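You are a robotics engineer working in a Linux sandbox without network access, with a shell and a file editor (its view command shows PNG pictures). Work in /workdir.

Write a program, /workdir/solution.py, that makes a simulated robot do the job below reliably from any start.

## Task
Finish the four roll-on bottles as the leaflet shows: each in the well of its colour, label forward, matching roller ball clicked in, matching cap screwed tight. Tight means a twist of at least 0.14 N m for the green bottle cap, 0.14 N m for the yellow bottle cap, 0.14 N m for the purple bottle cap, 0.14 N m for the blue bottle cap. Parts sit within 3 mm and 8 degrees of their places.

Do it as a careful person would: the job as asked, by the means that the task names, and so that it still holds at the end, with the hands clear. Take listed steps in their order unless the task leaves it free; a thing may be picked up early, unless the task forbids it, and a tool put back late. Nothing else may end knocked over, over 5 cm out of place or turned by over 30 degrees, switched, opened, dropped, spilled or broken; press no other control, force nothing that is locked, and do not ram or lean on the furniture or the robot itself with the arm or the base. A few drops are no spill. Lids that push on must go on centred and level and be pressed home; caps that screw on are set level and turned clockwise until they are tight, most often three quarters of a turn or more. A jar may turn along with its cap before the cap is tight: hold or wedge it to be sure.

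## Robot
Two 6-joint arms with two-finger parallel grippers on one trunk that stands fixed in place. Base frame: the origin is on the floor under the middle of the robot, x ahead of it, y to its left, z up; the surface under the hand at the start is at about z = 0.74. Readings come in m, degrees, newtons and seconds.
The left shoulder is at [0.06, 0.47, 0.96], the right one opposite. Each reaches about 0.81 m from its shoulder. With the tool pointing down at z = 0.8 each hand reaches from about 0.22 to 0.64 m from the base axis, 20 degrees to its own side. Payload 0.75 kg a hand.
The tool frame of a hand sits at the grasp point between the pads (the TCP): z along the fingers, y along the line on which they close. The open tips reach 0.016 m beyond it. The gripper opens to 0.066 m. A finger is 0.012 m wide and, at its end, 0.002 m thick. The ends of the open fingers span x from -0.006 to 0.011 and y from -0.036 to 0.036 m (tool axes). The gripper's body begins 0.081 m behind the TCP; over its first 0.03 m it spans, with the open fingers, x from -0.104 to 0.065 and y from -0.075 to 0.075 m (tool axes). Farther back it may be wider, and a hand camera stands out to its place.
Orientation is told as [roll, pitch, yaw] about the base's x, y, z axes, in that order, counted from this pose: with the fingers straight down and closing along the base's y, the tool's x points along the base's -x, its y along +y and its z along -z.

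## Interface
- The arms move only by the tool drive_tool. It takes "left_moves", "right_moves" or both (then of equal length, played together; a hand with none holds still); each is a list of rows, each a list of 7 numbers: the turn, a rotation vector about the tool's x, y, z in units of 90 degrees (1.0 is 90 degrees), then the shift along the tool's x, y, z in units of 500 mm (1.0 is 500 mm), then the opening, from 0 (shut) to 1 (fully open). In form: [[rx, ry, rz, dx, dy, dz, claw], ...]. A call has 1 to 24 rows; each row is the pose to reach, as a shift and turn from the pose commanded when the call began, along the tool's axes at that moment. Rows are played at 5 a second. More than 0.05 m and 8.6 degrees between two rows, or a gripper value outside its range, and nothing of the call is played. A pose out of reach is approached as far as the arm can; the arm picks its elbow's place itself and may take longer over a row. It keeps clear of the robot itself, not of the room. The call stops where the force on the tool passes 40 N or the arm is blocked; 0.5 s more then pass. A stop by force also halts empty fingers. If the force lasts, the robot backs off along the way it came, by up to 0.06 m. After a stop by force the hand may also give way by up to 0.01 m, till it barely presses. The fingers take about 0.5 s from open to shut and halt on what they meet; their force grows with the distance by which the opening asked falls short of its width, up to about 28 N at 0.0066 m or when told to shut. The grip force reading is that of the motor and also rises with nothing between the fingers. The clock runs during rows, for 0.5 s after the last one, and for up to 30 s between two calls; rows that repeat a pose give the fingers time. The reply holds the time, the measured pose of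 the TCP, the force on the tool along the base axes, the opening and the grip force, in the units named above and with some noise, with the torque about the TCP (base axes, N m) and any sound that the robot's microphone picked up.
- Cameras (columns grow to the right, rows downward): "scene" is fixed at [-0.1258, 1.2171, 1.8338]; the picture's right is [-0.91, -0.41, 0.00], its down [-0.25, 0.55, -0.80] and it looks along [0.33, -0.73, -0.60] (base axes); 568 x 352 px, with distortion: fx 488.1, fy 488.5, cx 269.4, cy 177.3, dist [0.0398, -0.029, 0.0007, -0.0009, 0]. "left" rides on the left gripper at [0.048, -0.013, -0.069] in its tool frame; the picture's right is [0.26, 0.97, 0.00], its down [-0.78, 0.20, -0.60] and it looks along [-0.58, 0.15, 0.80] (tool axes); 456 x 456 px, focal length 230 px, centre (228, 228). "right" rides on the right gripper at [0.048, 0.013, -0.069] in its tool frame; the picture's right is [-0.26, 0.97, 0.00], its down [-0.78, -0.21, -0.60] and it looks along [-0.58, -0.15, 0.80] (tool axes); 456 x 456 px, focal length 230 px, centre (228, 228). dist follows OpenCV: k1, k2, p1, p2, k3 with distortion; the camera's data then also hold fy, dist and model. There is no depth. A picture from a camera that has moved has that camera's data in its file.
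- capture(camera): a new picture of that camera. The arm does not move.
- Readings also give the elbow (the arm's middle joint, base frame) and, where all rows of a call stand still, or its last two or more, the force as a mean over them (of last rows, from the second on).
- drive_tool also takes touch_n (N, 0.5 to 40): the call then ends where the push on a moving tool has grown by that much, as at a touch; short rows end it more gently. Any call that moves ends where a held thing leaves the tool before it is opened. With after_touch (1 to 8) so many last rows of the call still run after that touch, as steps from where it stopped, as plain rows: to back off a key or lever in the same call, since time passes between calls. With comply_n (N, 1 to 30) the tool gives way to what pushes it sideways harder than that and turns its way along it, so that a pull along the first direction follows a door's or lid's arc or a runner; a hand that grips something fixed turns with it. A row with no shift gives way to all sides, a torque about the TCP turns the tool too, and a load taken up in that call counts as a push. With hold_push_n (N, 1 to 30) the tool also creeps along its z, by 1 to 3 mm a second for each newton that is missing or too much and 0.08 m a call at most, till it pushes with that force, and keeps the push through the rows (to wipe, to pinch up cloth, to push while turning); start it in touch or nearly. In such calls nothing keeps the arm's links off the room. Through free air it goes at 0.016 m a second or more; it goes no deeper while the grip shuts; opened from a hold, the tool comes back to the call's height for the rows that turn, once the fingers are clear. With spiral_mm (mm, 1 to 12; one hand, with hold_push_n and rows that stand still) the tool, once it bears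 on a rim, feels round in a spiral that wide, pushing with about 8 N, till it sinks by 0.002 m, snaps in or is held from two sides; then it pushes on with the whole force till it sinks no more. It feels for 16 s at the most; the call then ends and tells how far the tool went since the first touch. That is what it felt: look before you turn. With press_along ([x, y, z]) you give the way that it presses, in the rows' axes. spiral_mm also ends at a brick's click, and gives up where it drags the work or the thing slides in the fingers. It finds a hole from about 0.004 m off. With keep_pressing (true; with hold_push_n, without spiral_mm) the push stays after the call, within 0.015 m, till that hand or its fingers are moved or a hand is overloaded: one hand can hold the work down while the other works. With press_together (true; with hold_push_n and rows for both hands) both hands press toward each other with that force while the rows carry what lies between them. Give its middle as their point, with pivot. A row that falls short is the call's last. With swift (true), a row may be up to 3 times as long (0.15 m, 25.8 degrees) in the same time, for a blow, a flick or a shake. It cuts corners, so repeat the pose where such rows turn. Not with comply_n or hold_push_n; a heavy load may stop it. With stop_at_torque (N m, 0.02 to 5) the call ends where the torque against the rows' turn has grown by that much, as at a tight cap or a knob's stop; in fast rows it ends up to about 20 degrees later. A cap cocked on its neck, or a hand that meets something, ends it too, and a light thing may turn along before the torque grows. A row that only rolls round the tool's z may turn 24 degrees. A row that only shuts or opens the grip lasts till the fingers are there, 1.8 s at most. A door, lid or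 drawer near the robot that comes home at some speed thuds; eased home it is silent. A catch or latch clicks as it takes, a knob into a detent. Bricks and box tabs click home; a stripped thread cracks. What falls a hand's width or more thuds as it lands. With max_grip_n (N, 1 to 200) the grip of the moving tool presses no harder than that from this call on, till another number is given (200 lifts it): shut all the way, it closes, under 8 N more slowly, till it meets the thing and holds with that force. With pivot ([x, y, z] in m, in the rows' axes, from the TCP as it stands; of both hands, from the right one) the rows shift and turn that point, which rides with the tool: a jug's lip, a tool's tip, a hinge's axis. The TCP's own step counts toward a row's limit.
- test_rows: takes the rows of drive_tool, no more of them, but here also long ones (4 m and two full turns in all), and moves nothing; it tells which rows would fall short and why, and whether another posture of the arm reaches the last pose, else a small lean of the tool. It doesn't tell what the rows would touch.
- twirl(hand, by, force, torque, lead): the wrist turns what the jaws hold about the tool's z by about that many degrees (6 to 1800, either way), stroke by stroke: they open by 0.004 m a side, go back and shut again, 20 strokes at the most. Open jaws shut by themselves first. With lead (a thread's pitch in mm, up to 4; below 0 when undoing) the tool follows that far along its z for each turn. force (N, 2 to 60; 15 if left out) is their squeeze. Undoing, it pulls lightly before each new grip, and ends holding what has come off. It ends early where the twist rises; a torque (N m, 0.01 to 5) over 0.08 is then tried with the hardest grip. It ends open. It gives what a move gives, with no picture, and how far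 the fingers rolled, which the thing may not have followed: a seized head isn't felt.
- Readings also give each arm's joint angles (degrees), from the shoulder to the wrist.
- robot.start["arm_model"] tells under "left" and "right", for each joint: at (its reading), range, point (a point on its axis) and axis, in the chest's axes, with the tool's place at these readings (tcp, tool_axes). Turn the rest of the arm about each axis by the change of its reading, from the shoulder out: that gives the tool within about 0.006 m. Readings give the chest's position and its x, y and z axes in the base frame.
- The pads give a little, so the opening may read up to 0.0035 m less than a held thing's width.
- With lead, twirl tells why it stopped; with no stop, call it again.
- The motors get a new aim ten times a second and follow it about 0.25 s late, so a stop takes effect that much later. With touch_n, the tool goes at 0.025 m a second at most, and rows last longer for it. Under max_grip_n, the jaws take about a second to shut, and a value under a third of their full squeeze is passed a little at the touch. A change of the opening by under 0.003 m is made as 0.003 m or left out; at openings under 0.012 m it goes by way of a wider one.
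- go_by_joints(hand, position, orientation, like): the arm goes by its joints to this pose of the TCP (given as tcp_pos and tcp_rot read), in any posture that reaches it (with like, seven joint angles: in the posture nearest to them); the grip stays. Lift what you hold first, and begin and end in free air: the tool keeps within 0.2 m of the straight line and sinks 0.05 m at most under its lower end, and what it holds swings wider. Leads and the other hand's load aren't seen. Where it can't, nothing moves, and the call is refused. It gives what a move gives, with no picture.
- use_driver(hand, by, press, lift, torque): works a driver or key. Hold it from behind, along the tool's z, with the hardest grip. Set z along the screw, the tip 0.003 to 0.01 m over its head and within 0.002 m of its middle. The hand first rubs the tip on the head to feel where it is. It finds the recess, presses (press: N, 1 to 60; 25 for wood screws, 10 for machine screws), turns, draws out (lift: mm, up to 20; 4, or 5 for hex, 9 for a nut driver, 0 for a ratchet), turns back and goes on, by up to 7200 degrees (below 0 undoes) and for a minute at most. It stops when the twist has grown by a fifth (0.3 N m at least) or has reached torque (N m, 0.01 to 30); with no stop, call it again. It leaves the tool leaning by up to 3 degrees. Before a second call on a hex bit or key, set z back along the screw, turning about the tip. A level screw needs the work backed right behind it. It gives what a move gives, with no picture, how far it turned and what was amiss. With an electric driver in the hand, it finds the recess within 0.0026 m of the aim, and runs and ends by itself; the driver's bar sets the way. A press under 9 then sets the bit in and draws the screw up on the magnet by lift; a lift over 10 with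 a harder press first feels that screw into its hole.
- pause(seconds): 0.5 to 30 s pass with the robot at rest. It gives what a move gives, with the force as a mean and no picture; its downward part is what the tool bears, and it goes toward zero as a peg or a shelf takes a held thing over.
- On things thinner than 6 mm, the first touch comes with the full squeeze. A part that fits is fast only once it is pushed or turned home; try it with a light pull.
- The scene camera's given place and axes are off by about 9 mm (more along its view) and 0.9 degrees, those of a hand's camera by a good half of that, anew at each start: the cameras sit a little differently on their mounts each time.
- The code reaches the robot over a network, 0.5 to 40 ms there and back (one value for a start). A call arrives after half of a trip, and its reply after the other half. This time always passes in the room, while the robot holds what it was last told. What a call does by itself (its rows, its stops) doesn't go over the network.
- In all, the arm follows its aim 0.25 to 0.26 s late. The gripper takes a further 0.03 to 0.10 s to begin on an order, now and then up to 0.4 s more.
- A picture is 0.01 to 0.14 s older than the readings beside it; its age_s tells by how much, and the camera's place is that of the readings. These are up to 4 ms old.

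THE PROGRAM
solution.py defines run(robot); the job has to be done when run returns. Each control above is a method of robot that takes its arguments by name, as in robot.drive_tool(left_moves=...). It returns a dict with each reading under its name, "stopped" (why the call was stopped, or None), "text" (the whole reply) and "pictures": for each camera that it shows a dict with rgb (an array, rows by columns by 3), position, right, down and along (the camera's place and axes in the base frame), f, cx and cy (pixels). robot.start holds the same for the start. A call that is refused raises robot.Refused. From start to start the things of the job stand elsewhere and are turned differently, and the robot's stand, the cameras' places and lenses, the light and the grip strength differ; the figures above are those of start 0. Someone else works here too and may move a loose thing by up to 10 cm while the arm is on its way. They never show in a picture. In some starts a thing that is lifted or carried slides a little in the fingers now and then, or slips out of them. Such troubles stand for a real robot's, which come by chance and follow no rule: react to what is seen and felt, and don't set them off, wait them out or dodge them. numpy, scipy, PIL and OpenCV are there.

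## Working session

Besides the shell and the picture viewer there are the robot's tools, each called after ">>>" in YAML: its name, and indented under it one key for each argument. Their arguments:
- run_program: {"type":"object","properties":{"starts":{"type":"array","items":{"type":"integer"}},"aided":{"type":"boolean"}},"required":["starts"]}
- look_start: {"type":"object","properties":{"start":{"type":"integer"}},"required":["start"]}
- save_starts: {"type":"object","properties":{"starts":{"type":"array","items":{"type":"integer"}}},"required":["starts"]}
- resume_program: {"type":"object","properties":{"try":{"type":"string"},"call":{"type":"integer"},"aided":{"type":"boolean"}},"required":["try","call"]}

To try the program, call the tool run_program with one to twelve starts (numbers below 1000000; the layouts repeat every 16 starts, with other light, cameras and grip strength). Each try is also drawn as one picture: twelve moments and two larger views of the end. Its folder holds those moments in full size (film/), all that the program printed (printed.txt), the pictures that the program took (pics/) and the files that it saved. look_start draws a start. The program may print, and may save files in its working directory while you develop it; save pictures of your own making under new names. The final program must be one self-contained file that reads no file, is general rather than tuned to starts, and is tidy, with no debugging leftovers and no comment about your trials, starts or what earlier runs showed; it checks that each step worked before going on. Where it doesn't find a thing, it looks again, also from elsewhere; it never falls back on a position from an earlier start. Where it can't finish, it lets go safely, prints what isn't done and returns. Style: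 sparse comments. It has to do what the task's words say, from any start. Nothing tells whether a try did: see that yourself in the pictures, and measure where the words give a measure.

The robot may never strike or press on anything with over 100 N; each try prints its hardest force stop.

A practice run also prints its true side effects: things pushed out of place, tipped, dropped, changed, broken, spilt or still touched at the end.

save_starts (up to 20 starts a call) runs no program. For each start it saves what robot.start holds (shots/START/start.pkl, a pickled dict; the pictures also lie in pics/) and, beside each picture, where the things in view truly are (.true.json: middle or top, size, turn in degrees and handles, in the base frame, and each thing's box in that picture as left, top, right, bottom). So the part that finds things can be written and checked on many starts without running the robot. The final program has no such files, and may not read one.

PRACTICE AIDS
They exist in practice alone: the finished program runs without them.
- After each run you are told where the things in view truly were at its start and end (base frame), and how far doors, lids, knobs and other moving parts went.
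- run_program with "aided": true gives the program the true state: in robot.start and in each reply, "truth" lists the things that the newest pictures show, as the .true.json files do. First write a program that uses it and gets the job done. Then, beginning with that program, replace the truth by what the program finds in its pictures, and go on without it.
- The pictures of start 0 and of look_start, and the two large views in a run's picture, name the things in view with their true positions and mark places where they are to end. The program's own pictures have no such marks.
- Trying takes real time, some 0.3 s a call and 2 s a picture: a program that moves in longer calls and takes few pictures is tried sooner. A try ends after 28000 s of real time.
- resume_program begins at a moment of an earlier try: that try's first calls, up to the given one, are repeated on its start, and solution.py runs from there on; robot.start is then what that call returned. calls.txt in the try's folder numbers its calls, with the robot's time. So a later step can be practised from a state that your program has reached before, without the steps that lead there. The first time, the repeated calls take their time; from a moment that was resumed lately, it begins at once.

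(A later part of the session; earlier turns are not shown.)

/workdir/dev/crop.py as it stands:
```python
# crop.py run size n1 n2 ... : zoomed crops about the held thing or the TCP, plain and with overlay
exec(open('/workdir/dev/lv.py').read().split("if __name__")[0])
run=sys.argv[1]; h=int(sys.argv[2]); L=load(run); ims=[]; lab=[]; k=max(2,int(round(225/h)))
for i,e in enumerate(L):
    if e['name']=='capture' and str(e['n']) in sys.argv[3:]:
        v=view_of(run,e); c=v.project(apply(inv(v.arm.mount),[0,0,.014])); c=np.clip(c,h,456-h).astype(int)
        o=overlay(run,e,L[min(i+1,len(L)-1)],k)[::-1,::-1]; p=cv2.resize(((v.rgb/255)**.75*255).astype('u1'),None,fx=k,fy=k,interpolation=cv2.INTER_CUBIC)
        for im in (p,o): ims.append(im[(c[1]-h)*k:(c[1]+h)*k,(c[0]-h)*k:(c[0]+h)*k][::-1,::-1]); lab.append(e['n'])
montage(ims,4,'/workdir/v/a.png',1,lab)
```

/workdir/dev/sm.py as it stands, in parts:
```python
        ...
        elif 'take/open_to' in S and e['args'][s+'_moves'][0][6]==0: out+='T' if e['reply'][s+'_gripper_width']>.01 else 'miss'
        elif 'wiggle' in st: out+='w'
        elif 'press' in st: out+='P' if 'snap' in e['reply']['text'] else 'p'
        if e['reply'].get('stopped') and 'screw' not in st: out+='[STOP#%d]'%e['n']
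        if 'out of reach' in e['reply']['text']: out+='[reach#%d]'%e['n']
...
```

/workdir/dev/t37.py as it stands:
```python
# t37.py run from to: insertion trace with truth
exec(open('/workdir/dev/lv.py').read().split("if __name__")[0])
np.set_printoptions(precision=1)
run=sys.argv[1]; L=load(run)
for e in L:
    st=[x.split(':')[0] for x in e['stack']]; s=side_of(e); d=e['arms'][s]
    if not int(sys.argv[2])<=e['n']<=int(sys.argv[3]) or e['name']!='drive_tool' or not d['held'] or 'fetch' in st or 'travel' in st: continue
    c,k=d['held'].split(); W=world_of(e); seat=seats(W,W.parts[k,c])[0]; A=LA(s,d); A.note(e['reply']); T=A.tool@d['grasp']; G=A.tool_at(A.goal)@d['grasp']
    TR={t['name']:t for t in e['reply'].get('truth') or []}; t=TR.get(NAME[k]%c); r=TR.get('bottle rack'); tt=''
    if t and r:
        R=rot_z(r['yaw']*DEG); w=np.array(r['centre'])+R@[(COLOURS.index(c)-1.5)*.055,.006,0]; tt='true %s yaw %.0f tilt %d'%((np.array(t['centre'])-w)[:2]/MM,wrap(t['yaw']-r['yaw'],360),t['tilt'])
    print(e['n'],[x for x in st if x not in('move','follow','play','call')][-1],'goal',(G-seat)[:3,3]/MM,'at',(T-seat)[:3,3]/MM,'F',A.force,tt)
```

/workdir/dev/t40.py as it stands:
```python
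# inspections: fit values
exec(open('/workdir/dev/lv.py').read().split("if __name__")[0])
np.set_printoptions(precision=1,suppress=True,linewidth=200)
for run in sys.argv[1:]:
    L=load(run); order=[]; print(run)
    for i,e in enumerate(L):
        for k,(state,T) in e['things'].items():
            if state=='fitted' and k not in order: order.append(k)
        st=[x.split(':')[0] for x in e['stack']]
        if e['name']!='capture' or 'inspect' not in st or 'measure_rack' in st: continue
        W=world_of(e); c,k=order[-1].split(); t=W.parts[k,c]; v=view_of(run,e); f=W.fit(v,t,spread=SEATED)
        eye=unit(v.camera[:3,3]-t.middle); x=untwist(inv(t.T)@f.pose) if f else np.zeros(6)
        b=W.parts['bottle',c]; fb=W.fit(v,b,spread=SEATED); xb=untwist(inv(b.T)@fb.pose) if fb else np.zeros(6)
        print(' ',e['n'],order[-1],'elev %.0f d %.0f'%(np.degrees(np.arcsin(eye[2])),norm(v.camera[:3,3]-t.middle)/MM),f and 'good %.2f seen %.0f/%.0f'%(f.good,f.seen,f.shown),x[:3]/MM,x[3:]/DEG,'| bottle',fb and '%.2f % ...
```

```bash
cd /workdir; sed -i "s/'wiggle' in st/'seek_hole' in st/; s/if e\['reply'\].get('stopped') and 'screw' not in st/if e['reply'].get('stopped') and 'screw' not in st and 'seek_hole' not in st/; s/elif 'seek_hole' in st: out+='w'/elif 'seek_hole' in st and e['name']=='drive_tool': out+='w'/" dev/sm.py; python3 dev/sm.py $(cd runs; ls -d 019*) | sed 's/ffff*/F/g'; python3 dev/t40.py 019_start41 019_start47 019_start44| cut -c1-130
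```

```text
019_start40  B:eThi TdThwi Td<#136 1.6mm 2d>Thwi eThwi  R:ThPi ThPi Thwi Th<#297 3.0mm 0d>Pi  C:eTdThi i eThi i eThi i eThi i 
019_start41  B:eThi  REC: B:eF REC: B:F REC: B:F REC: B:F REC: B:eThi  REC: B:eF REC: B:F REC: B:F REC: B:F REC: B:ThKhi Thi  R:TdThpPi TdThPi  C:eThKhi i eThi i 
019_start42  B:Thi eThwi KeTdThi Thwi  R:ThPi ThPi TdThPi ThPi  C:eTdThi i eTdThi i eTdThi i eThi i 
019_start43  M:Td B:eThwi Thwi eThwi TdThi  REC: R:ThPi TdThKhPi ThwKhPi  C:eThi i eTdThi i eTh<#534 2.3mm 0d>i i 
019_start44  B:eeeeeeTdeThi Th<#122 2.6mm 4d>hwKh<#141 1.9mm 3d>wKh<#158 2.9mm 1d>wi i i FThi eeTh<#266 3.1mm 2d>i  R:TdmissTdThPi i i FThPi i i F REC: R:TdThPi Ki i KFThpPi  C:Thi i i Fi i i FeTdThi i i Fi i i FefThi i 
019_start45  B:eThwi eThi Thi eeeTdThi i  R:ThPi ThPi ThPi TdThPi  C:eTdThi i eThi i Thi i eThi i 
019_start46  B:eThi eThi Thwi eThwi  R:TdThPi ThPi ThPi TdThwpppp[STOP#316]p REC:d<#324 4.9mm 26d>[STOP#326] R:hpPi  C:eTdThi i ThKhi i eThi i eTdThi i 
019_start47  B:eThi Thi eThi Thi  R:TdThPi i i FThPi TdThPi TdThPi  C:TdThi i eTdThi i eThi i eTdThi i 
019_start41
  78 green bottle elev 37 d 132 good 0.81 seen 138/170 [ 0.8 -2.2  4.5] [2.8 1.9 2.8] | bottle 0.81 138 [ 0.8 -2.2  4.5]
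  294 yellow bottle elev 36 d 131 good 0.86 seen 149/172 [ 0.7 -2.6  4.5] [3.1 1.4 2.6] | bottle 0.86 149 [ 0.7 -2.6  4.5]
  524 purple bottle elev 37 d 131 good 0.77 seen 130/170 [-0.6 -0.8  0.8] [ 0.1 -0.  -0.4] | bottle 0.77 130 [-0.6 -0.8  0.8]
  553 blue bottle elev 51 d 135 good 0.94 seen 132/140 [ 0.2 -1.2  3.1] [1.7 1.3 1.1] | bottle 0.94 132 [ 0.2 -1.2  3.1]
  598 purple roller elev 33 d 126 good 0.83 seen 76/92 [0.5 0.4 0.6] [ 0.  -0.6 -0.1] | bottle 0.80 111 [ 0.1 -0.7  1.4]
  641 blue roller elev 33 d 125 good 0.89 seen 82/92 [-0.3  0.5  0.2] [ 0.1 -0.2  0.1] | bottle 0.83 114 [ 0.1 -0.7  1. ]
  680 purple cap elev 34 d 124 good 0.78 seen 171/220 [-0.3 -0.   1.8] [0.5 0.  0.9] | bottle 0.75 105 [-0.2 -0.   0.5]
  724 purple cap elev 34 d 120 good 0.71 seen 136/192 [0.  0.1 1.3] [0.7 0.2 0.1] | bottle 0.85 123 [-0.2 -0.6  0.7]
  757 blue cap elev 33 d 123 good 0.76 seen 160/212 [0.8 0.5 1.4] [ 0.6 -0.1 -0.5] | bottle 0.83 115 [ 0.1 -0.9  1.1]
  799 blue cap elev 48 d 126 good 0.88 seen 120/136 [0.1 0.  1.4] [-0.3  0.1 -0.1] | bottle 0.96 101 [ 0.5 -0.5  1.4]
019_start47
  79 green bottle elev 36 d 182 good 0.85 seen 110/130 [-0.2 -0.3 -0.1] [-0.2  0.1  0.3] | bottle 0.85 110 [-0.2 -0.3 -0.1]
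  107 yellow bottle elev 36 d 183 good 0.95 seen 122/128 [0.3 0.2 0.1] [-0.   0.2 -0.2] | bottle 0.95 122 [0.3 0.2 0.1]
  139 purple bottle elev 36 d 181 good 0.91 seen 111/122 [-0.4 -0.2  0.2] [ 0.2 -0.3 -0.5] | bottle 0.91 111 [-0.4 -0.2  0.2]
  170 blue bottle elev 36 d 181 good 0.73 seen 82/112 [-0.2 -0.8  1.1] [ 0.6 -0.2 -0.7] | bottle 0.73 82 [-0.2 -0.8  1.1]
  214 green roller elev 65 d 125 good 0.75 seen 27/36 [ 0.3  0.1 -0.6] [-0.1 -0.1 -0.1] | bottle 0.96 69 [-0.1 -0.9  1.5]
  216 green roller elev 64 d 126 good 0.81 seen 29/36 [ 0.1  0.6 -1.3] [ 0.   0.  -0.1] | bottle 0.97 68 [-0.2 -0.9  1.6]
  218 green roller elev 64 d 125 good 0.66 seen 27/40 [ 0.3 -0.  -0.4] [-0.  -0.1  0.1] | bottle 0.96 67 [-0.3 -0.8  1.4]
  220 green roller elev 71 d 124 good 0.00 seen 0/0 [0. 0. 0.] [0. 0. 0.] | bottle 0.58 31 [ 0.2 -0.3  0. ]
  222 green roller elev 67 d 110 good 0.00 seen 0/0 [ 0. -0.  0.] [0. 0. 0.] | bottle 0.95 86 [-0.3 -0.4 -0.6]
  224 green roller elev 39 d 187 good 0.00 seen 0/0 [-0. -0.  0.] [0. 0. 0.] | bottle 0.00 0 [-0.  0.  0.]
  226 green roller elev 42 d 180 good 0.67 seen 19/28 [0.1 0.  0.9] [ 0.  -0.1  0. ] | bottle 0.98 63 [ 0.1 -0.2  0.5]
  228 green roller elev 32 d 223 good 0.66 seen 47/72 [ 0.5 -0.4  0.2] [ 0.1 -0.1 -0.1] | bottle 0.77 74 [-0.5  0.1  1. ]
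  230 green roller elev 43 d 103 None [0. 0. 0.] [0. 0. 0.] | bottle None [0. 0. 0.]
  232 green roller elev 32 d 192 None [0. 0. 0.] [0. 0. 0.] | bottle None [0. 0. 0.]
  235 green roller elev 31 d 228 None [0. 0. 0.] [0. 0. 0.] | bottle None [0. 0. 0.]
  237 green roller elev 24 d 284 None [0. 0. 0.] [0. 0. 0.] | bottle None [0. 0. 0.]
  240 green roller elev 26 d 270 None [0. 0. 0.] [0. 0. 0.] | bottle None [0. 0. 0.]
  243 green roller elev 21 d 275 None [0. 0. 0.] [0. 0. 0.] | bottle None [0. 0. 0.]
  246 green roller elev 21 d 328 None [0. 0. 0.] [0. 0. 0.] | bottle None [0. 0. 0.]
  248 green roller elev 23 d 303 None [0. 0. 0.] [0. 0. 0.] | bottle None [0. 0. 0.]
  251 green roller elev 19 d 365 None [0. 0. 0.] [0. 0. 0.] | bottle None [0. 0. 0.]
  253 green roller elev 17 d 406 None [0. 0. 0.] [0. 0. 0.] | bottle None [0. 0. 0.]
  255 green roller elev 18 d 389 None [0. 0. 0.] [0. 0. 0.] | bottle None [0. 0. 0.]
  285 yellow roller elev 33 d 127 good 0.62 seen 54/88 [-0.1 -0.4 -0.9] [ 0.1 -0.5  0.3] | bottle 0.92 151 [ 0.3 -0.3 -0.7]
  327 purple roller elev 34 d 126 good 0.81 seen 73/90 [0.2 0.  0. ] [-0.2 -0.5  0. ] | bottle 0.73 117 [ 0.1 -0.4 -0.2]
  372 blue roller elev 33 d 126 good 0.73 seen 67/92 [ 0.1  0.2 -0. ] [-0.7 -0.8  0.1] | bottle 0.77 96 [ 0.1 -0.7  0.9]
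  422 green cap elev 64 d 124 good 0.98 seen 92/94 [0.5 0.3 0.7] [-0.3  0.3 -0. ] | bottle 0.92 66 [ 0.  -1.   1.3]
  462 green cap elev 64 d 125 good 0.97 seen 82/84 [0.2 0.1 0.5] [-0.1  0.1  0.2] | bottle 0.85 63 [-0.2 -0.8  1.4]
  510 yellow cap elev 33 d 174 good 0.64 seen 86/134 [-0.4 -1.2  0.5] [ 0.1 -0.   0.4] | bottle 0.94 105 [ 0.3 -0.5 -0.6]
  554 yellow cap elev 33 d 172 good 0.63 seen 79/126 [ 0.4 -1.1  1.3] [0.2 0.1 0. ] | bottle 0.93 113 [-0.8 -0.7  0.3]
  588 purple cap elev 33 d 123 good 0.90 seen 187/208 [0.3 0.4 1.5] [ 0.5 -0.6 -0.2] | bottle 0.73 116 [ 0.3 -0.8 -0.1]
  631 purple cap elev 33 d 126 good 0.83 seen 150/182 [-0.5 -0.4  1. ] [ 0.2 -0.4 -0.2] | bottle 0.81 129 [ 0.1 -0.5  0.3]
  682 blue cap elev 32 d 125 good 0.80 seen 173/216 [0.2 0.2 1.4] [ 0.4  0.  -1. ] | bottle 0.70 110 [ 0.3 -0.5 -0.2]
  725 blue cap elev 33 d 127 good 0.84 seen 153/182 [0.6 0.9 1.2] [-0.4  0.2 -0.4] | bottle 0.73 112 [ 0.1 -0.5 -0.1]
019_start44
  107 green bottle elev 65 d 124 good 0.89 seen 99/112 [ 0.  -1.  -0.1] [0.7 0.1 0.4] | bottle 0.89 99 [ 0.  -1.  -0.1]
  175 yellow bottle elev 81 d 130 good 0.00 seen 0/0 [0. 0. 0.] [-0.  0.  0.] | bottle 0.00 0 [0. 0. 0.]
  177 yellow bottle elev 81 d 136 good 0.00 seen 0/0 [0. 0. 0.] [-0. -0. -0.] | bottle 0.00 0 [0. 0. 0.]
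  179 yellow bottle elev 81 d 129 good 0.00 seen 0/0 [-0.  0.  0.] [-0. -0.  0.] | bottle 0.00 0 [-0.  0.  0.]
  181 yellow bottle elev 58 d 170 good 0.86 seen 104/120 [-0.3  0.5 -0.1] [-0.3 -0.1  0.1] | bottle 0.86 104 [-0.3  0.5 -0.1]
  183 yellow bottle elev 55 d 180 good 0.97 seen 88/90 [-0.1  1.1  2. ] [-1.1 -0.4  0.4] | bottle 0.97 88 [-0.1  1.1  2. ]
  185 yellow bottle elev 70 d 124 good 0.90 seen 92/102 [-0.1  0.4 -1.1] [-0.4 -0.5 -0.1] | bottle 0.90 92 [-0.1  0.4 -1.1]
  187 yellow bottle elev 47 d 222 good 0.00 seen 0/0 [-0. -0. -0.] [ 0. -0. -0.] | bottle 0.00 0 [-0. -0. -0.]
  189 yellow bottle elev 46 d 203 None [0. 0. 0.] [0. 0. 0.] | bottle None [0. 0. 0.]
  191 yellow bottle elev 35 d 287 good 0.73 seen 65/88 [-0.   0.2  0.1] [-0.2 -0.1  0.9] | bottle 0.73 65 [-0.   0.2  0.1]
  194 yellow bottle elev 38 d 269 None [0. 0. 0.] [0. 0. 0.] | bottle None [0. 0. 0.]
  197 yellow bottle elev 33 d 306 good 0.00 seen 0/0 [-0. -0. -0.] [ 0. -0.  0.] | bottle 0.00 0 [-0. -0. -0.]
  200 yellow bottle elev 32 d 281 None [0. 0. 0.] [0. 0. 0.] | bottle None [0. 0. 0.]
  203 yellow bottle elev 32 d 303 None [0. 0. 0.] [0. 0. 0.] | bottle None [0. 0. 0.]
  206 yellow bottle elev 28 d 354 None [0. 0. 0.] [0. 0. 0.] | bottle None [0. 0. 0.]
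  209 yellow bottle elev 33 d 292 None [0. 0. 0.] [0. 0. 0.] | bottle None [0. 0. 0.]
  211 yellow bottle elev 24 d 399 None [0. 0. 0.] [0. 0. 0.] | bottle None [0. 0. 0.]
  214 yellow bottle elev 25 d 389 None [0. 0. 0.] [0. 0. 0.] | bottle None [0. 0. 0.]
  216 yellow bottle elev 27 d 376 None [0. 0. 0.] [0. 0. 0.] | bottle None [0. 0. 0.]
  218 yellow bottle elev 22 d 453 None [0. 0. 0.] [0. 0. 0.] | bottle None [0. 0. 0.]
  249 purple bottle elev 51 d 184 good 0.83 seen 96/116 [ 0.4 -0.1  1.9] [-0.   0.2  0.6] | bottle 0.83 96 [ 0.4 -0.1  1.9]
  283 blue bottle elev 51 d 184 good 0.82 seen 99/122 [-0.8 -0.7 -0.1] [-0.2 -0.8  0. ] | bottle 0.82 99 [-0.8 -0.7 -0.1]
  352 green roller elev 80 d 120 good 0.00 seen 0/0 [-0.  0.  0.] [0. 0. 0.] | bottle 0.00 0 [0. 0. 0.]
  354 green roller elev 80 d 120 good 0.00 seen 0/0 [ 0. -0.  0.] [0. 0. 0.] | bottle 0.00 0 [0. 0. 0.]
  356 green roller elev 80 d 122 good 0.00 seen 0/0 [0. 0. 0.] [0. 0. 0.] | bottle 0.00 0 [0. 0. 0.]
  358 green roller elev 71 d 122 good 0.00 seen 0/0 [ 0. -0.  0.] [0. 0. 0.] | bottle 0.79 44 [ 0.1 -0.5 -0.5]
  360 green roller elev 58 d 134 good 0.00 seen 0/0 [ 0.  0. -0.] [0. 0. 0.] | bottle 0.80 103 [-0.1 -0.2 -0.2]
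  362 green roller elev 40 d 149 good 0.00 seen 0/0 [ 0. -0. -0.] [0. 0. 0.] | bottle 0.96 130 [-1.1  0.2  2.1]
  364 green roller elev 35 d 171 good 0.77 seen 53/68 [-0.1  0.1 -0.2] [ 0.5 -0.2 -0.1] | bottle 0.75 102 [0.1 0.4 0.7]
  366 green roller elev 67 d 72 good 0.00 seen 0/0 [0. 0. 0.] [0. 0. 0.] | bottle None [0. 0. 0.]
  368 green roller elev 27 d 255 good 0.00 seen 0/0 [ 0. -0.  0.] [0. 0. 0.] | bottle 0.00 0 [0. 0. 0.]
  370 green roller elev 32 d 221 None [0. 0. 0.] [0. 0. 0.] | bottle None [0. 0. 0.]
  372 green roller elev 24 d 283 good 1.00 seen 16/16 [ 0.3 -0.   0.4] [-0. -0. -0.] | bottle 0.75 65 [ 0.1 -0.1  0.3]
  374 green roller elev 23 d 290 good 0.81 seen 18/22 [ 0.4  0.1 -0. ] [-0. -0. -0.] | bottle 0.76 64 [-0.  -0.3  0.1]
  377 green roller elev 24 d 289 None [0. 0. 0.] [0. 0. 0.] | bottle None [0. 0. 0.]
  379 green roller elev 21 d 280 None [0. 0. 0.] [0. 0. 0.] | bottle None [0. 0. 0.]
  382 green roller elev 20 d 342 None [0. 0. 0.] [0. 0. 0.] | bottle None [0. 0. 0.]
  385 green roller elev 19 d 374 None [0. 0. 0.] [0. 0. 0.] | bottle None [0. 0. 0.]
  387 green roller elev 15 d 448 None [0. 0. 0.] [0. 0. 0.] | bottle None [0. 0. 0.]
  389 green roller elev 17 d 416 None [0. 0. 0.] [0. 0. 0.] | bottle None [0. 0. 0.]
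  391 green roller elev 13 d 516 None [0. 0. 0.] [0. 0. 0.] | bottle 0.00 0 [0. 0. 0.]
  422 yellow roller elev 80 d 121 good 0.00 seen 0/0 [0. 0. 0.] [0. 0. 0.] | bottle 0.00 0 [ 0. -0.  0.]
  424 yellow roller elev 80 d 119 good 0.00 seen 0/0 [ 0. -0.  0.] [0. 0. 0.] | bottle 0.00 0 [-0. -0.  0.]
  426 yellow roller elev 80 d 125 good 0.00 seen 0/0 [0. 0. 0.] [0. 0. 0.] | bottle 0.00 0 [ 0. -0.  0.]
  428 yellow roller elev 71 d 117 good 0.00 seen 0/0 [-0.  0.  0.] [0. 0. 0.] | bottle 0.87 56 [-0.3 -0.2  0.5]
  430 yellow roller elev 59 d 134 good 0.00 seen 0/0 [-0.  0.  0.] [0. 0. 0.] | bottle 0.94 98 [0.3 0.3 1.3]
  433 yellow roller elev 58 d 78 good 0.00 seen 0/0 [0. 0. 0.] [0. 0. 0.] | bottle 0.88 95 [-0.6  0.2 -1.3]
  435 yellow roller elev 37 d 190 good 0.00 seen 0/0 [ 0. -0.  0.] [0. 0. 0.] | bottle 0.00 0 [-0. -0.  0.]
  437 yellow roller elev 35 d 171 None [0. 0. 0.] [0. 0. 0.] | bottle None [0. 0. 0.]
  497 purple roller elev 34 d 123 good 0.97 seen 27/28 [ 0.3 -0.1  0.9] [ 0.1 -0.1 -0. ] | bottle 0.73 114 [-0.9 -0.4 -1. ]
  502 purple roller elev 77 d 123 good 0.00 seen 0/0 [-0.  0. -0.] [ 0.  0. -0.] | bottle 0.00 0 [ 0.5 -0.3 -0.5]
  505 purple roller elev 34 d 124 good 0.98 seen 27/28 [-0.2  0.1  0.4] [ 0.  -0.1 -0.1] | bottle 0.69 102 [-0.3 -0.1 -0.8]
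  510 purple roller elev 26 d 156 good 0.51 seen 40/78 [-0.5  0.4 -0.4] [-0.2 -0.2  0. ] | bottle 0.87 82 [0.5 1.  1. ]
  512 purple roller elev 36 d 170 good 0.70 seen 47/68 [-0.3  0.4 -0.2] [-0.1 -0.1  0.2] | bottle 1.00 78 [0.2 0.8 1.2]
  514 purple roller elev 47 d 92 good 0.99 seen 30/30 [-0.4  0.4 -0.5] [-0.3  0.1 -0.2] | bottle 0.86 202 [ 0.   0.7 -1. ]
  517 purple roller elev 36 d 199 None [0. 0. 0.] [0. 0. 0.] | bottle None [0. 0. 0.]
  520 purple roller elev 34 d 205 None [0. 0. 0.] [0. 0. 0.] | bottle None [0. 0. 0.]
  523 purple roller elev 29 d 209 None [0. 0. 0.] [0. 0. 0.] | bottle None [0. 0. 0.]
  525 purple roller elev 28 d 253 good 0.39 seen 26/66 [0.4 0.3 4.7] [ 0. -0. -0.] | bottle 0.71 53 [ 0.1 -0.1  0.1]
  528 purple roller elev 27 d 216 None [0. 0. 0.] [0. 0. 0.] | bottle None [0. 0. 0.]
  531 purple roller elev 24 d 295 None [0. 0. 0.] [0. 0. 0.] | bottle 0.00 0 [-0.  0.  0.]
  534 purple roller elev 23 d 302 None [0. 0. 0.] [0. 0. 0.] | bottle 0.00 0 [-0.  0.  0.]
  537 purple roller elev 22 d 317 None [0. 0. 0.] [0. 0. 0.] | bottle None [0. 0. 0.]
  539 purple roller elev 23 d 310 None [0. 0. 0.] [0. 0. 0.] | bottle None [0. 0. 0.]
  542 purple roller elev 20 d 329 None [0. 0. 0.] [0. 0. 0.] | bottle None [0. 0. 0.]
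  544 purple roller elev 21 d 318 None [0. 0. 0.] [0. 0. 0.] | bottle None [0. 0. 0.]
  547 purple roller elev 17 d 403 None [0. 0. 0.] [0. 0. 0.] | bottle None [0. 0. 0.]
  550 purple roller elev 16 d 411 None [0. 0. 0.] [0. 0. 0.] | bottle None [0. 0. 0.]
  580 blue roller elev 35 d 124 good 0.98 seen 67/68 [ 0.8 -0.4  0.3] [-0.1  0.1  0.6] | bottle 0.86 144 [-0.4 -0.7 -0.3]
  611 green cap elev 80 d 120 good 1.00 seen 24/24 [-0.   0.7 -0.3] [-0.2 -0.   0.1] | bottle 0.00 0 [0. 0. 0.]
  613 green cap elev 80 d 122 good 1.00 seen 22/22 [ 0.1  0.5 -0.5] [-0.2  0.   0.2] | bottle 0.00 0 [ 0.  0. -0.]
  615 green cap elev 80 d 122 good 1.00 seen 20/20 [ 0.1  0.6 -0.5] [-0.2  0.  -0.1] | bottle 0.00 0 [ 0.  0. -0.]
  617 green cap elev 71 d 118 good 0.92 seen 66/72 [0.1 0.5 0.4] [ 0. -0. -0.] | bottle 0.83 48 [-0.2 -0.2 -0. ]
  619 green cap elev 58 d 132 good 0.00 seen 0/0 [ 0. -0.  0.] [0. 0. 0.] | bottle 0.85 108 [-0.   0.1 -0.1]
  622 green cap elev 40 d 147 None [0. 0. 0.] [0. 0. 0.] | bottle 0.96 132 [-0.6 -0.   2.2]
  624 green cap elev 34 d 168 good 0.98 seen 92/94 [0.4 0.3 1.3] [-0.7  0.7  0.1] | bottle 0.80 100 [0.5 0.7 0.9]
  626 green cap elev 67 d 71 good 1.00 seen 149/150 [-0.1  0.2  1.4] [-0.4 -0.1  0. ] | bottle None [0. 0. 0.]
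  628 green cap elev 27 d 253 good 0.00 seen 0/0 [ 0. -0.  0.] [0. 0. 0.] | bottle 0.00 0 [-0. -0. -0.]
  630 green cap elev 31 d 220 None [0. 0. 0.] [0. 0. 0.] | bottle None [0. 0. 0.]
  632 green cap elev 23 d 281 good 0.96 seen 65/68 [-0.   0.1  1.5] [-0.4  0.4  0.1] | bottle 0.76 65 [ 0.  -0.   0.5]
  634 green cap elev 22 d 291 good 0.92 seen 72/78 [0.5 0.3 1.1] [-0.3 -0.4  0. ] | bottle 0.80 66 [-0.3  0.1  0.7]
  637 green cap elev 24 d 289 None [0. 0. 0.] [0. 0. 0.] | bottle None [0. 0. 0.]
  639 green cap elev 21 d 280 None [0. 0. 0.] [0. 0. 0.] | bottle None [0. 0. 0.]
  642 green cap elev 19 d 339 None [0. 0. 0.] [0. 0. 0.] | bottle None [0. 0. 0.]
  645 green cap elev 18 d 371 None [0. 0. 0.] [0. 0. 0.] | bottle None [0. 0. 0.]
  647 green cap elev 15 d 449 None [0. 0. 0.] [0. 0. 0.] | bottle None [0. 0. 0.]
  649 green cap elev 16 d 416 None [0. 0. 0.] [0. 0. 0.] | bottle None [0. 0. 0.]
  651 green cap elev 13 d 516 None [0. 0. 0.] [0. 0. 0.] | bottle 0.00 0 [-0.  0.  0.]
  696 green cap elev 80 d 123 good 0.00 seen 0/0 [0. 0. 0.] [0. 0. 0.] | bottle 0.00 0 [ 0. -0.  0.]
  698 green cap elev 80 d 124 good 0.00 seen 0/0 [0. 0. 0.] [0. 0. 0.] | bottle 0.00 0 [0. 0. 0.]
  700 green cap elev 79 d 124 good 0.96 seen 19/20 [-0.2  0.   0.4] [-0.  -0.1  0. ] | bottle 0.00 0 [ 0.  0. -0.]
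  702 green cap elev 72 d 128 good 0.96 seen 52/54 [-0.5  0.1  0.3] [-0.1 -0.  -0.1] | bottle 0.81 49 [-0.2 -0.   0.9]
  704 green cap elev 58 d 142 good 0.00 seen 0/0 [ 0. -0.  0.] [0. 0. 0.] | bottle 0.81 93 [-0.2  0.2 -0.3]
  707 green cap elev 42 d 157 None [0. 0. 0.] [0. 0. 0.] | bottle 0.97 128 [-1.3  0.5  2.3]
  709 green cap elev 37 d 172 good 0.95 seen 80/84 [ 0.3 -0.6  0.1] [-1.   0.3  0.1] | bottle 0.76 96 [-0.2  0.7  0.4]
  711 green cap elev 71 d 77 good 1.00 seen 162/162 [-0.6 -0.2  0.5] [-0.2 -0.2  0.3] | bottle None [0. 0. 0.]
  713 green cap elev 28 d 259 good 0.00 seen 0/0 [ 0.  0. -0.] [0. 0. 0.] | bottle 0.00 0 [ 0.  0. -0.]
  715 green cap elev 33 d 222 None [0. 0. 0.] [0. 0. 0.] | bottle None [0. 0. 0.]
  717 green cap elev 25 d 291 good 0.99 seen 50/50 [-0.5  0.2  0.9] [-0.2  0.5  0.1] | bottle 0.78 64 [0.1 0.2 0.3]
  719 green cap elev 24 d 298 good 0.92 seen 55/60 [0.2 0.1 0.7] [-0.1 -0.4 -0.1] | bottle 0.79 65 [-0.1  0.   0.4]
  722 green cap elev 25 d 292 None [0. 0. 0.] [0. 0. 0.] | bottle None [0. 0. 0.]
  724 green cap elev 22 d 281 None [0. 0. 0.] [0. 0. 0.] | bottle None [0. 0. 0.]
  727 green cap elev 21 d 344 None [0. 0. 0.] [0. 0. 0.] | bottle None [0. 0. 0.]
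  730 green cap elev 19 d 375 None [0. 0. 0.] [0. 0. 0.] | bottle None [0. 0. 0.]
  732 green cap elev 16 d 449 None [0. 0. 0.] [0. 0. 0.] | bottle None [0. 0. 0.]
  734 green cap elev 17 d 416 None [0. 0. 0.] [0. 0. 0.] | bottle None [0. 0. 0.]
  736 green cap elev 14 d 517 None [0. 0. 0.] [0. 0. 0.] | bottle 0.00 0 [-0.  0.  0.]
  789 purple cap elev 34 d 175 good 0.75 seen 38/50 [ 0.6  0.1 -3.8] [ 0.1 -0.4  0.2] | bottle 0.72 60 [-0.1 -0.4  0.7]
  792 purple cap elev 78 d 125 good 0.00 seen 0/0 [-0.  0. -0.] [0. 0. 0.] | bottle 0.00 0 [ 0.1 -0.3 -0.2]
  795 purple cap elev 35 d 174 good 0.75 seen 36/48 [ 0.8  0.  -3.3] [ 0.  -0.4  0. ] | bottle 0.76 64 [-0.2 -0.5  1.3]
  797 purple cap elev 26 d 154 good 0.94 seen 94/100 [ 0.  -0.9  1.5] [-0.   0.1 -0.3] | bottle 0.84 82 [0.  0.2 0.7]
  799 purple cap elev 37 d 162 good 0.78 seen 92/118 [ 0.2 -1.2  2.6] [-0.7 -0.  -0.1] | bottle 0.73 77 [-0.4  0.7  1.5]
  801 purple cap elev 40 d 107 good 0.00 seen 0/0 [ 0. -0.  0.] [0. 0. 0.] | bottle 0.90 147 [ 0.2 -0.1  0.7]
  803 purple cap elev 32 d 218 None [0. 0. 0.] [0. 0. 0.] | bottle 0.00 0 [-0.  0.  0.]
  806 purple cap elev 34 d 208 None [0. 0. 0.] [0. 0. 0.] | bottle None [0. 0. 0.]
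  809 purple cap elev 29 d 207 None [0. 0. 0.] [0. 0. 0.] | bottle None [0. 0. 0.]
  811 purple cap elev 27 d 255 good 0.94 seen 141/150 [ 0.3 -0.6  1.6] [-0.1 -0.   0.4] | bottle 0.69 53 [-0.2 -0.   1. ]
  814 purple cap elev 26 d 221 None [0. 0. 0.] [0. 0. 0.] | bottle None [0. 0. 0.]
  817 purple cap elev 23 d 295 None [0. 0. 0.] [0. 0. 0.] | bottle 0.00 0 [-0.  0.  0.]
  820 purple cap elev 22 d 303 None [0. 0. 0.] [0. 0. 0.] | bottle 0.00 0 [-0.  0.  0.]
  823 purple cap elev 22 d 317 None [0. 0. 0.] [0. 0. 0.] | bottle None [0. 0. 0.]
  825 purple cap elev 22 d 306 None [0. 0. 0.] [0. 0. 0.] | bottle None [0. 0. 0.]
  828 purple cap elev 20 d 331 None [0. 0. 0.] [0. 0. 0.] | bottle None [0. 0. 0.]
  830 purple cap elev 21 d 323 None [0. 0. 0.] [0. 0. 0.] | bottle None [0. 0. 0.]
  833 purple cap elev 17 d 403 None [0. 0. 0.] [0. 0. 0.] | bottle None [0. 0. 0.]
  836 purple cap elev 16 d 414 None [0. 0. 0.] [0. 0. 0.] | bottle None [0. 0. 0.]
  891 purple cap elev 34 d 176 good 0.76 seen 36/48 [ 0.1  0.3 -4.3] [ 0.1 -0.2  0.1] | bottle 0.76 59 [-0.   0.   0.6]
  894 purple cap elev 78 d 124 good 0.00 seen 0/0 [0. 0. 0.] [0. 0. 0.] | bottle 0.00 0 [0. 0. 0.]
  896 purple cap elev 79 d 123 good 0.00 seen 0/0 [0. 0. 0.] [0. 0. 0.] | bottle 0.00 0 [0. 0. 0.]
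  898 purple cap elev 28 d 156 good 0.94 seen 134/142 [0.2 0.3 0.4] [0.  0.1 0.2] | bottle 0.98 97 [0.4 1.3 1.9]
  900 purple cap elev 37 d 170 good 0.95 seen 106/112 [0.5 0.2 0.3] [-0.   0.   0.2] | bottle 0.99 79 [0.2 0.8 1.3]
  902 purple cap elev 37 d 122 good 1.00 seen 40/40 [-0.2  0.1  0.3] [-0.3 -0.1  0.3] | bottle 0.76 127 [-0.1  0.2 -0.5]
  905 purple cap elev 37 d 202 None [0. 0. 0.] [0. 0. 0.] | bottle None [0. 0. 0.]
  908 purple cap elev 35 d 211 None [0. 0. 0.] [0. 0. 0.] | bottle None [0. 0. 0.]
  911 purple cap elev 30 d 211 None [0. 0. 0.] [0. 0. 0.] | bottle None [0. 0. 0.]
  913 purple cap elev 29 d 255 good 0.95 seen 120/126 [0.3 0.  1. ] [-0.3  0.1  0.1] | bottle 0.71 55 [-0.1 -0.2  0.7]
  916 purple cap elev 27 d 223 None [0. 0. 0.] [0. 0. 0.] | bottle None [0. 0. 0.]
  919 purple cap elev 24 d 298 None [0. 0. 0.] [0. 0. 0.] | bottle 0.00 0 [-0. -0.  0.]
  922 purple cap elev 23 d 305 None [0. 0. 0.] [0. 0. 0.] | bottle None [0. 0. 0.]
  925 purple cap elev 22 d 320 None [0. 0. 0.] [0. 0. 0.] | bottle None [0. 0. 0.]
  927 purple cap elev 23 d 311 None [0. 0. 0.] [0. 0. 0.] | bottle None [0. 0. 0.]
  930 purple cap elev 21 d 332 None [0. 0. 0.] [0. 0. 0.] | bottle None [0. 0. 0.]
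  932 purple cap elev 22 d 325 None [0. 0. 0.] [0. 0. 0.] | bottle None [0. 0. 0.]
  935 purple cap elev 17 d 404 None [0. 0. 0.] [0. 0. 0.] | bottle None [0. 0. 0.]
  938 purple cap elev 17 d 414 None [0. 0. 0.] [0. 0. 0.] | bottle None [0. 0. 0.]
  978 blue cap elev 34 d 174 good 0.85 seen 94/110 [ 0.9 -2.   1.7] [ 0.  -0.7  0.3] | bottle 0.83 98 [-1.2 -0.7  0. ]
  1020 blue cap elev 33 d 173 good 0.77 seen 80/104 [ 1.2 -1.4  1.1] [ 0.1 -0.2 -0.1] | bottle 0.84 100 [-1.1 -0.6 -0.4]
```

```bash
cd /workdir; python3 dev/t37.py 019_start46 296 321 | cut -c1-140; python3 dev/lv.py 019_start46 322 345 | cut -c1-170; python3 dev/crop.py 019_start46 80 292 294 295 296 297 298 324 325 329 330 331
```

```text
305 sink goal [-0.1  0.1 23.7] at [-0.  -1.7 20.9] F [-0.5  0.3  1.5] true [0.9 1.6] yaw -37 tilt 2
306 sink goal [-0.1  0.1 17.7] at [-0.3 -1.5 14.3] F [-0.5 -1.8  1.6] true [-0.1  1.6] yaw -37 tilt 2
307 sink goal [-0.1  0.1 13.7] at [ 0.6 -0.7 11.9] F [-1.7 -1.2  2.1] true [0.9 2.6] yaw -37 tilt 2
308 sink goal [-0.1  0.1 11.7] at [-0.4  0.9 13.1] F [-0.6 -0.2  1.9] true [-0.1  3.6] yaw -37 tilt 1
309 sink goal [-0.1  0.1  6.7] at [0.9 0.3 6.6] F [0.5 0.  2. ] true [0.9 3.6] yaw -37 tilt 2
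310 sink goal [-0.1  0.1  3.2] at [1.2 0.8 6.5] F [-0.8  0.   3.5] true [1.9 4.6] yaw -37 tilt 2
311 sink goal [-0.1  0.1 -0.3] at [2.3 2.4 6.7] F [-2.9 -4.4  4.7] true [2.9 5.6] yaw -37 tilt 2
312 seek_hole goal [-0.1  0.1 -0.3] at [2.3 0.1 4.5] F [-2.  -2.6 11.2] true [1.9 3.6] yaw -41 tilt 10
313 press goal [ -5.   -8.2 -21.9] at [ 3.3 -0.6  1.8] F [-0.2 -1.  23.2] true [2.9 3.6] yaw -42 tilt 23
314 press goal [ -8.2 -11.7 -32.2] at [ 3.6 -2.6  0. ] F [ 0.2 -4.2 32.2] true [2.9 2.6] yaw -40 tilt 34
315 press goal [-12.2 -16.4 -44.8] at [ 3.2 -2.9 -0.4] F [-2.5 -5.7 38.8] true [2.9 1.6] yaw -41 tilt 34
316 press goal [-16.5 -21.3 -57.3] at [ 3.1 -3.   0.5] F [ 0.6 -0.6  0.2] true [2.9 1.6] yaw -41 tilt 35
318 relax goal [ 3.  -2.8  0.4] at [ 2.9 -3.1  0.2] F [ 0.2 -0.6  0.5] true [2.9 1.6] yaw -41 tilt 35
319 recover goal [ 2.8 -3.  50. ] at [ 3.3 -3.8 48.9] F [ 1.   0.4 -2.9] true [3.9 1.6] yaw -41 tilt 35
322 r ecover/put_aside/put_down/travel/regain_step 0 t533 p [450.7 -55.6 118.8] err [ 2.5 -1.  -1. ] 0.3 F [1.1 0.9 0.2] Tz 0.06 w14.4 g32 
323 r recover/put_aside/put_down/travel 4 t534 p [449.2 -56.3  52.2] err [ 1.  -1.7 -0.1] 0.4 F [1.  1.1 1.4] Tz 0.07 w14.4 g33 
324 LOOK right recover/put_aside/put_down/look
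325 r recover/put_aside/put_down/move 5 t536 p [459.8 -52.9  46.5] err [12.1  0.7 25.1] 3.4 F [-14.1 -11.3  27.5] Tz -1.79 w14.4 g33 
326 r recover/put_aside/put_down/move 4 t537 p [461.4 -52.   46.8] err [13.7  1.6 38.4] 4.2 F [3.3 1.2 1.5] Tz -0.17 w14.4 g33 stopped in row 3 (right hand): the force on
327 r recover/put_aside/put_down/move 0 t539 p [461.4 -52.   46.9] err [ 0.1 -0.1  0.3] 0.1 F [3.4 2.1 1.3] Tz -0.09 w14.4 g33 
328 r set_roller/insert/hover/travel 9 t541 p [458.9 -53.3 178.6] err [-2.4 -1.4 -1.2] 0.6 F [ 8.1  4.1 -1.9] Tz -0.09 w14.4 g33 
329 r set_roller/insert/hover/travel/regain_step 0 t542 p [459.  -53.7 180.8] err [-2.3 -1.8  1. ] 0.5 F [-1.6 -0.6 -1.6] Tz -0.12 w14.4 g33 
330 r set_roller/insert/hover/travel 24 t547 p [411.5  51.8 133.8] err [-1.6  0.4 -1.2] 0.3 F [0.7 0.3 2. ] Tz -0.06 w14.4 g33 
331 LOOK right set_roller/insert/hover/look
332 r set_roller/insert/sink/move 3 t549 p [412.9  50.9 124.1] err [-0.2 -0.5 -3. ] 0.3 F [ 0.2 -0.7  1.2] Tz -0.08 w14.4 g33 
333 r set_roller/insert/sink/move 2 t550 p [412.4  50.4 120.1] err [-0.7 -1.  -0.9] 0.3 F [-0.1  0.8  2.2] Tz -0.07 w14.4 g33 
334 r set_roller/insert/sink/move 2 t550 p [413.2  52.9 120.3] err [0.2 1.4 3.3] 0.5 F [-1.1 -2.1  0.8] Tz -0.05 w14.4 g33 
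335 r set_roller/insert/sink/move 2 t552 p [413.5  50.2 114.8] err [ 0.4 -1.2 -0.2] 0.3 F [0.1 0.2 0.7] Tz -0.01 w14.4 g33 
336 r set_roller/insert/sink/move 2 t552 p [413.7  52.1 112.7] err [0.7 0.7 2.7] 0.4 F [-2.3 -3.7  1.9] Tz -0.07 w14.4 g33 
337 r set_roller/insert/sink/move 2 t553 p [413.1  50.7 105.3] err [ 0.1 -0.7 -1.2] 0.1 F [-0.4 -2.3  1.3] Tz 0.05 w14.4 g33 
338 r set_roller/insert/sink/move 2 t554 p [413.5  51.7 105. ] err [0.5 0.3 2. ] 0.3 F [-4.2 -7.8  2.2] Tz 0.01 w14.4 g33 
339 r set_roller/insert/sink/move 2 t555 p [413.5  52.5 104. ] err [0.4 1.1 4.5] 0.6 F [0.  0.8 7.6] Tz -0.10 w14.4 g33 
340 r set_roller/click_in/press 7 t557 p [412.7  51.1 102.3] err [ 5.1  7.3 24.1] 2.7 F [-0.4 -1.4 16.5] Tz 0.06 w14.4 g32 
341 r set_roller/click_in/press 5 t559 p [412.5  50.8 101.8] err [ 7.4 10.8 33.7] 3.7 F [ 1.1  0.6 20.6] Tz 0.03 w14.4 g33 
342 r set_roller/leave/relax/move 9 t561 p [412.8  50.8 104.4] err [ 0.4 -0.1  2.8] 0.2 F [ 1.5  2.9 -3.7] Tz -0.08 w14.4 g33 
343 r set_roller/leave/let_go/open_to 1 t562 p [413.9  51.3 105.5] err [1.5 0.3 3.9] 0.4 F [ 1.5  3.1 -2.5] Tz -0.05 w25.2 g0 
344 r set_roller/leave/let_go/move 4 t564 p [412.6  51.9 156.3] err [-0.1  1.   2.1] 0.4 F [-1.2  0.2 -2.2] Tz 0.08 w25.2 g0 
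345 r set_roller/inspect/from_front/look_at/travel 12 t566 p [412.4  25.2 131.1] err [ 0.5 -2.6 -2.6] 0.1 F [-1.7 -1.8  1.6] Tz 0.01 w66.0 g0 
```

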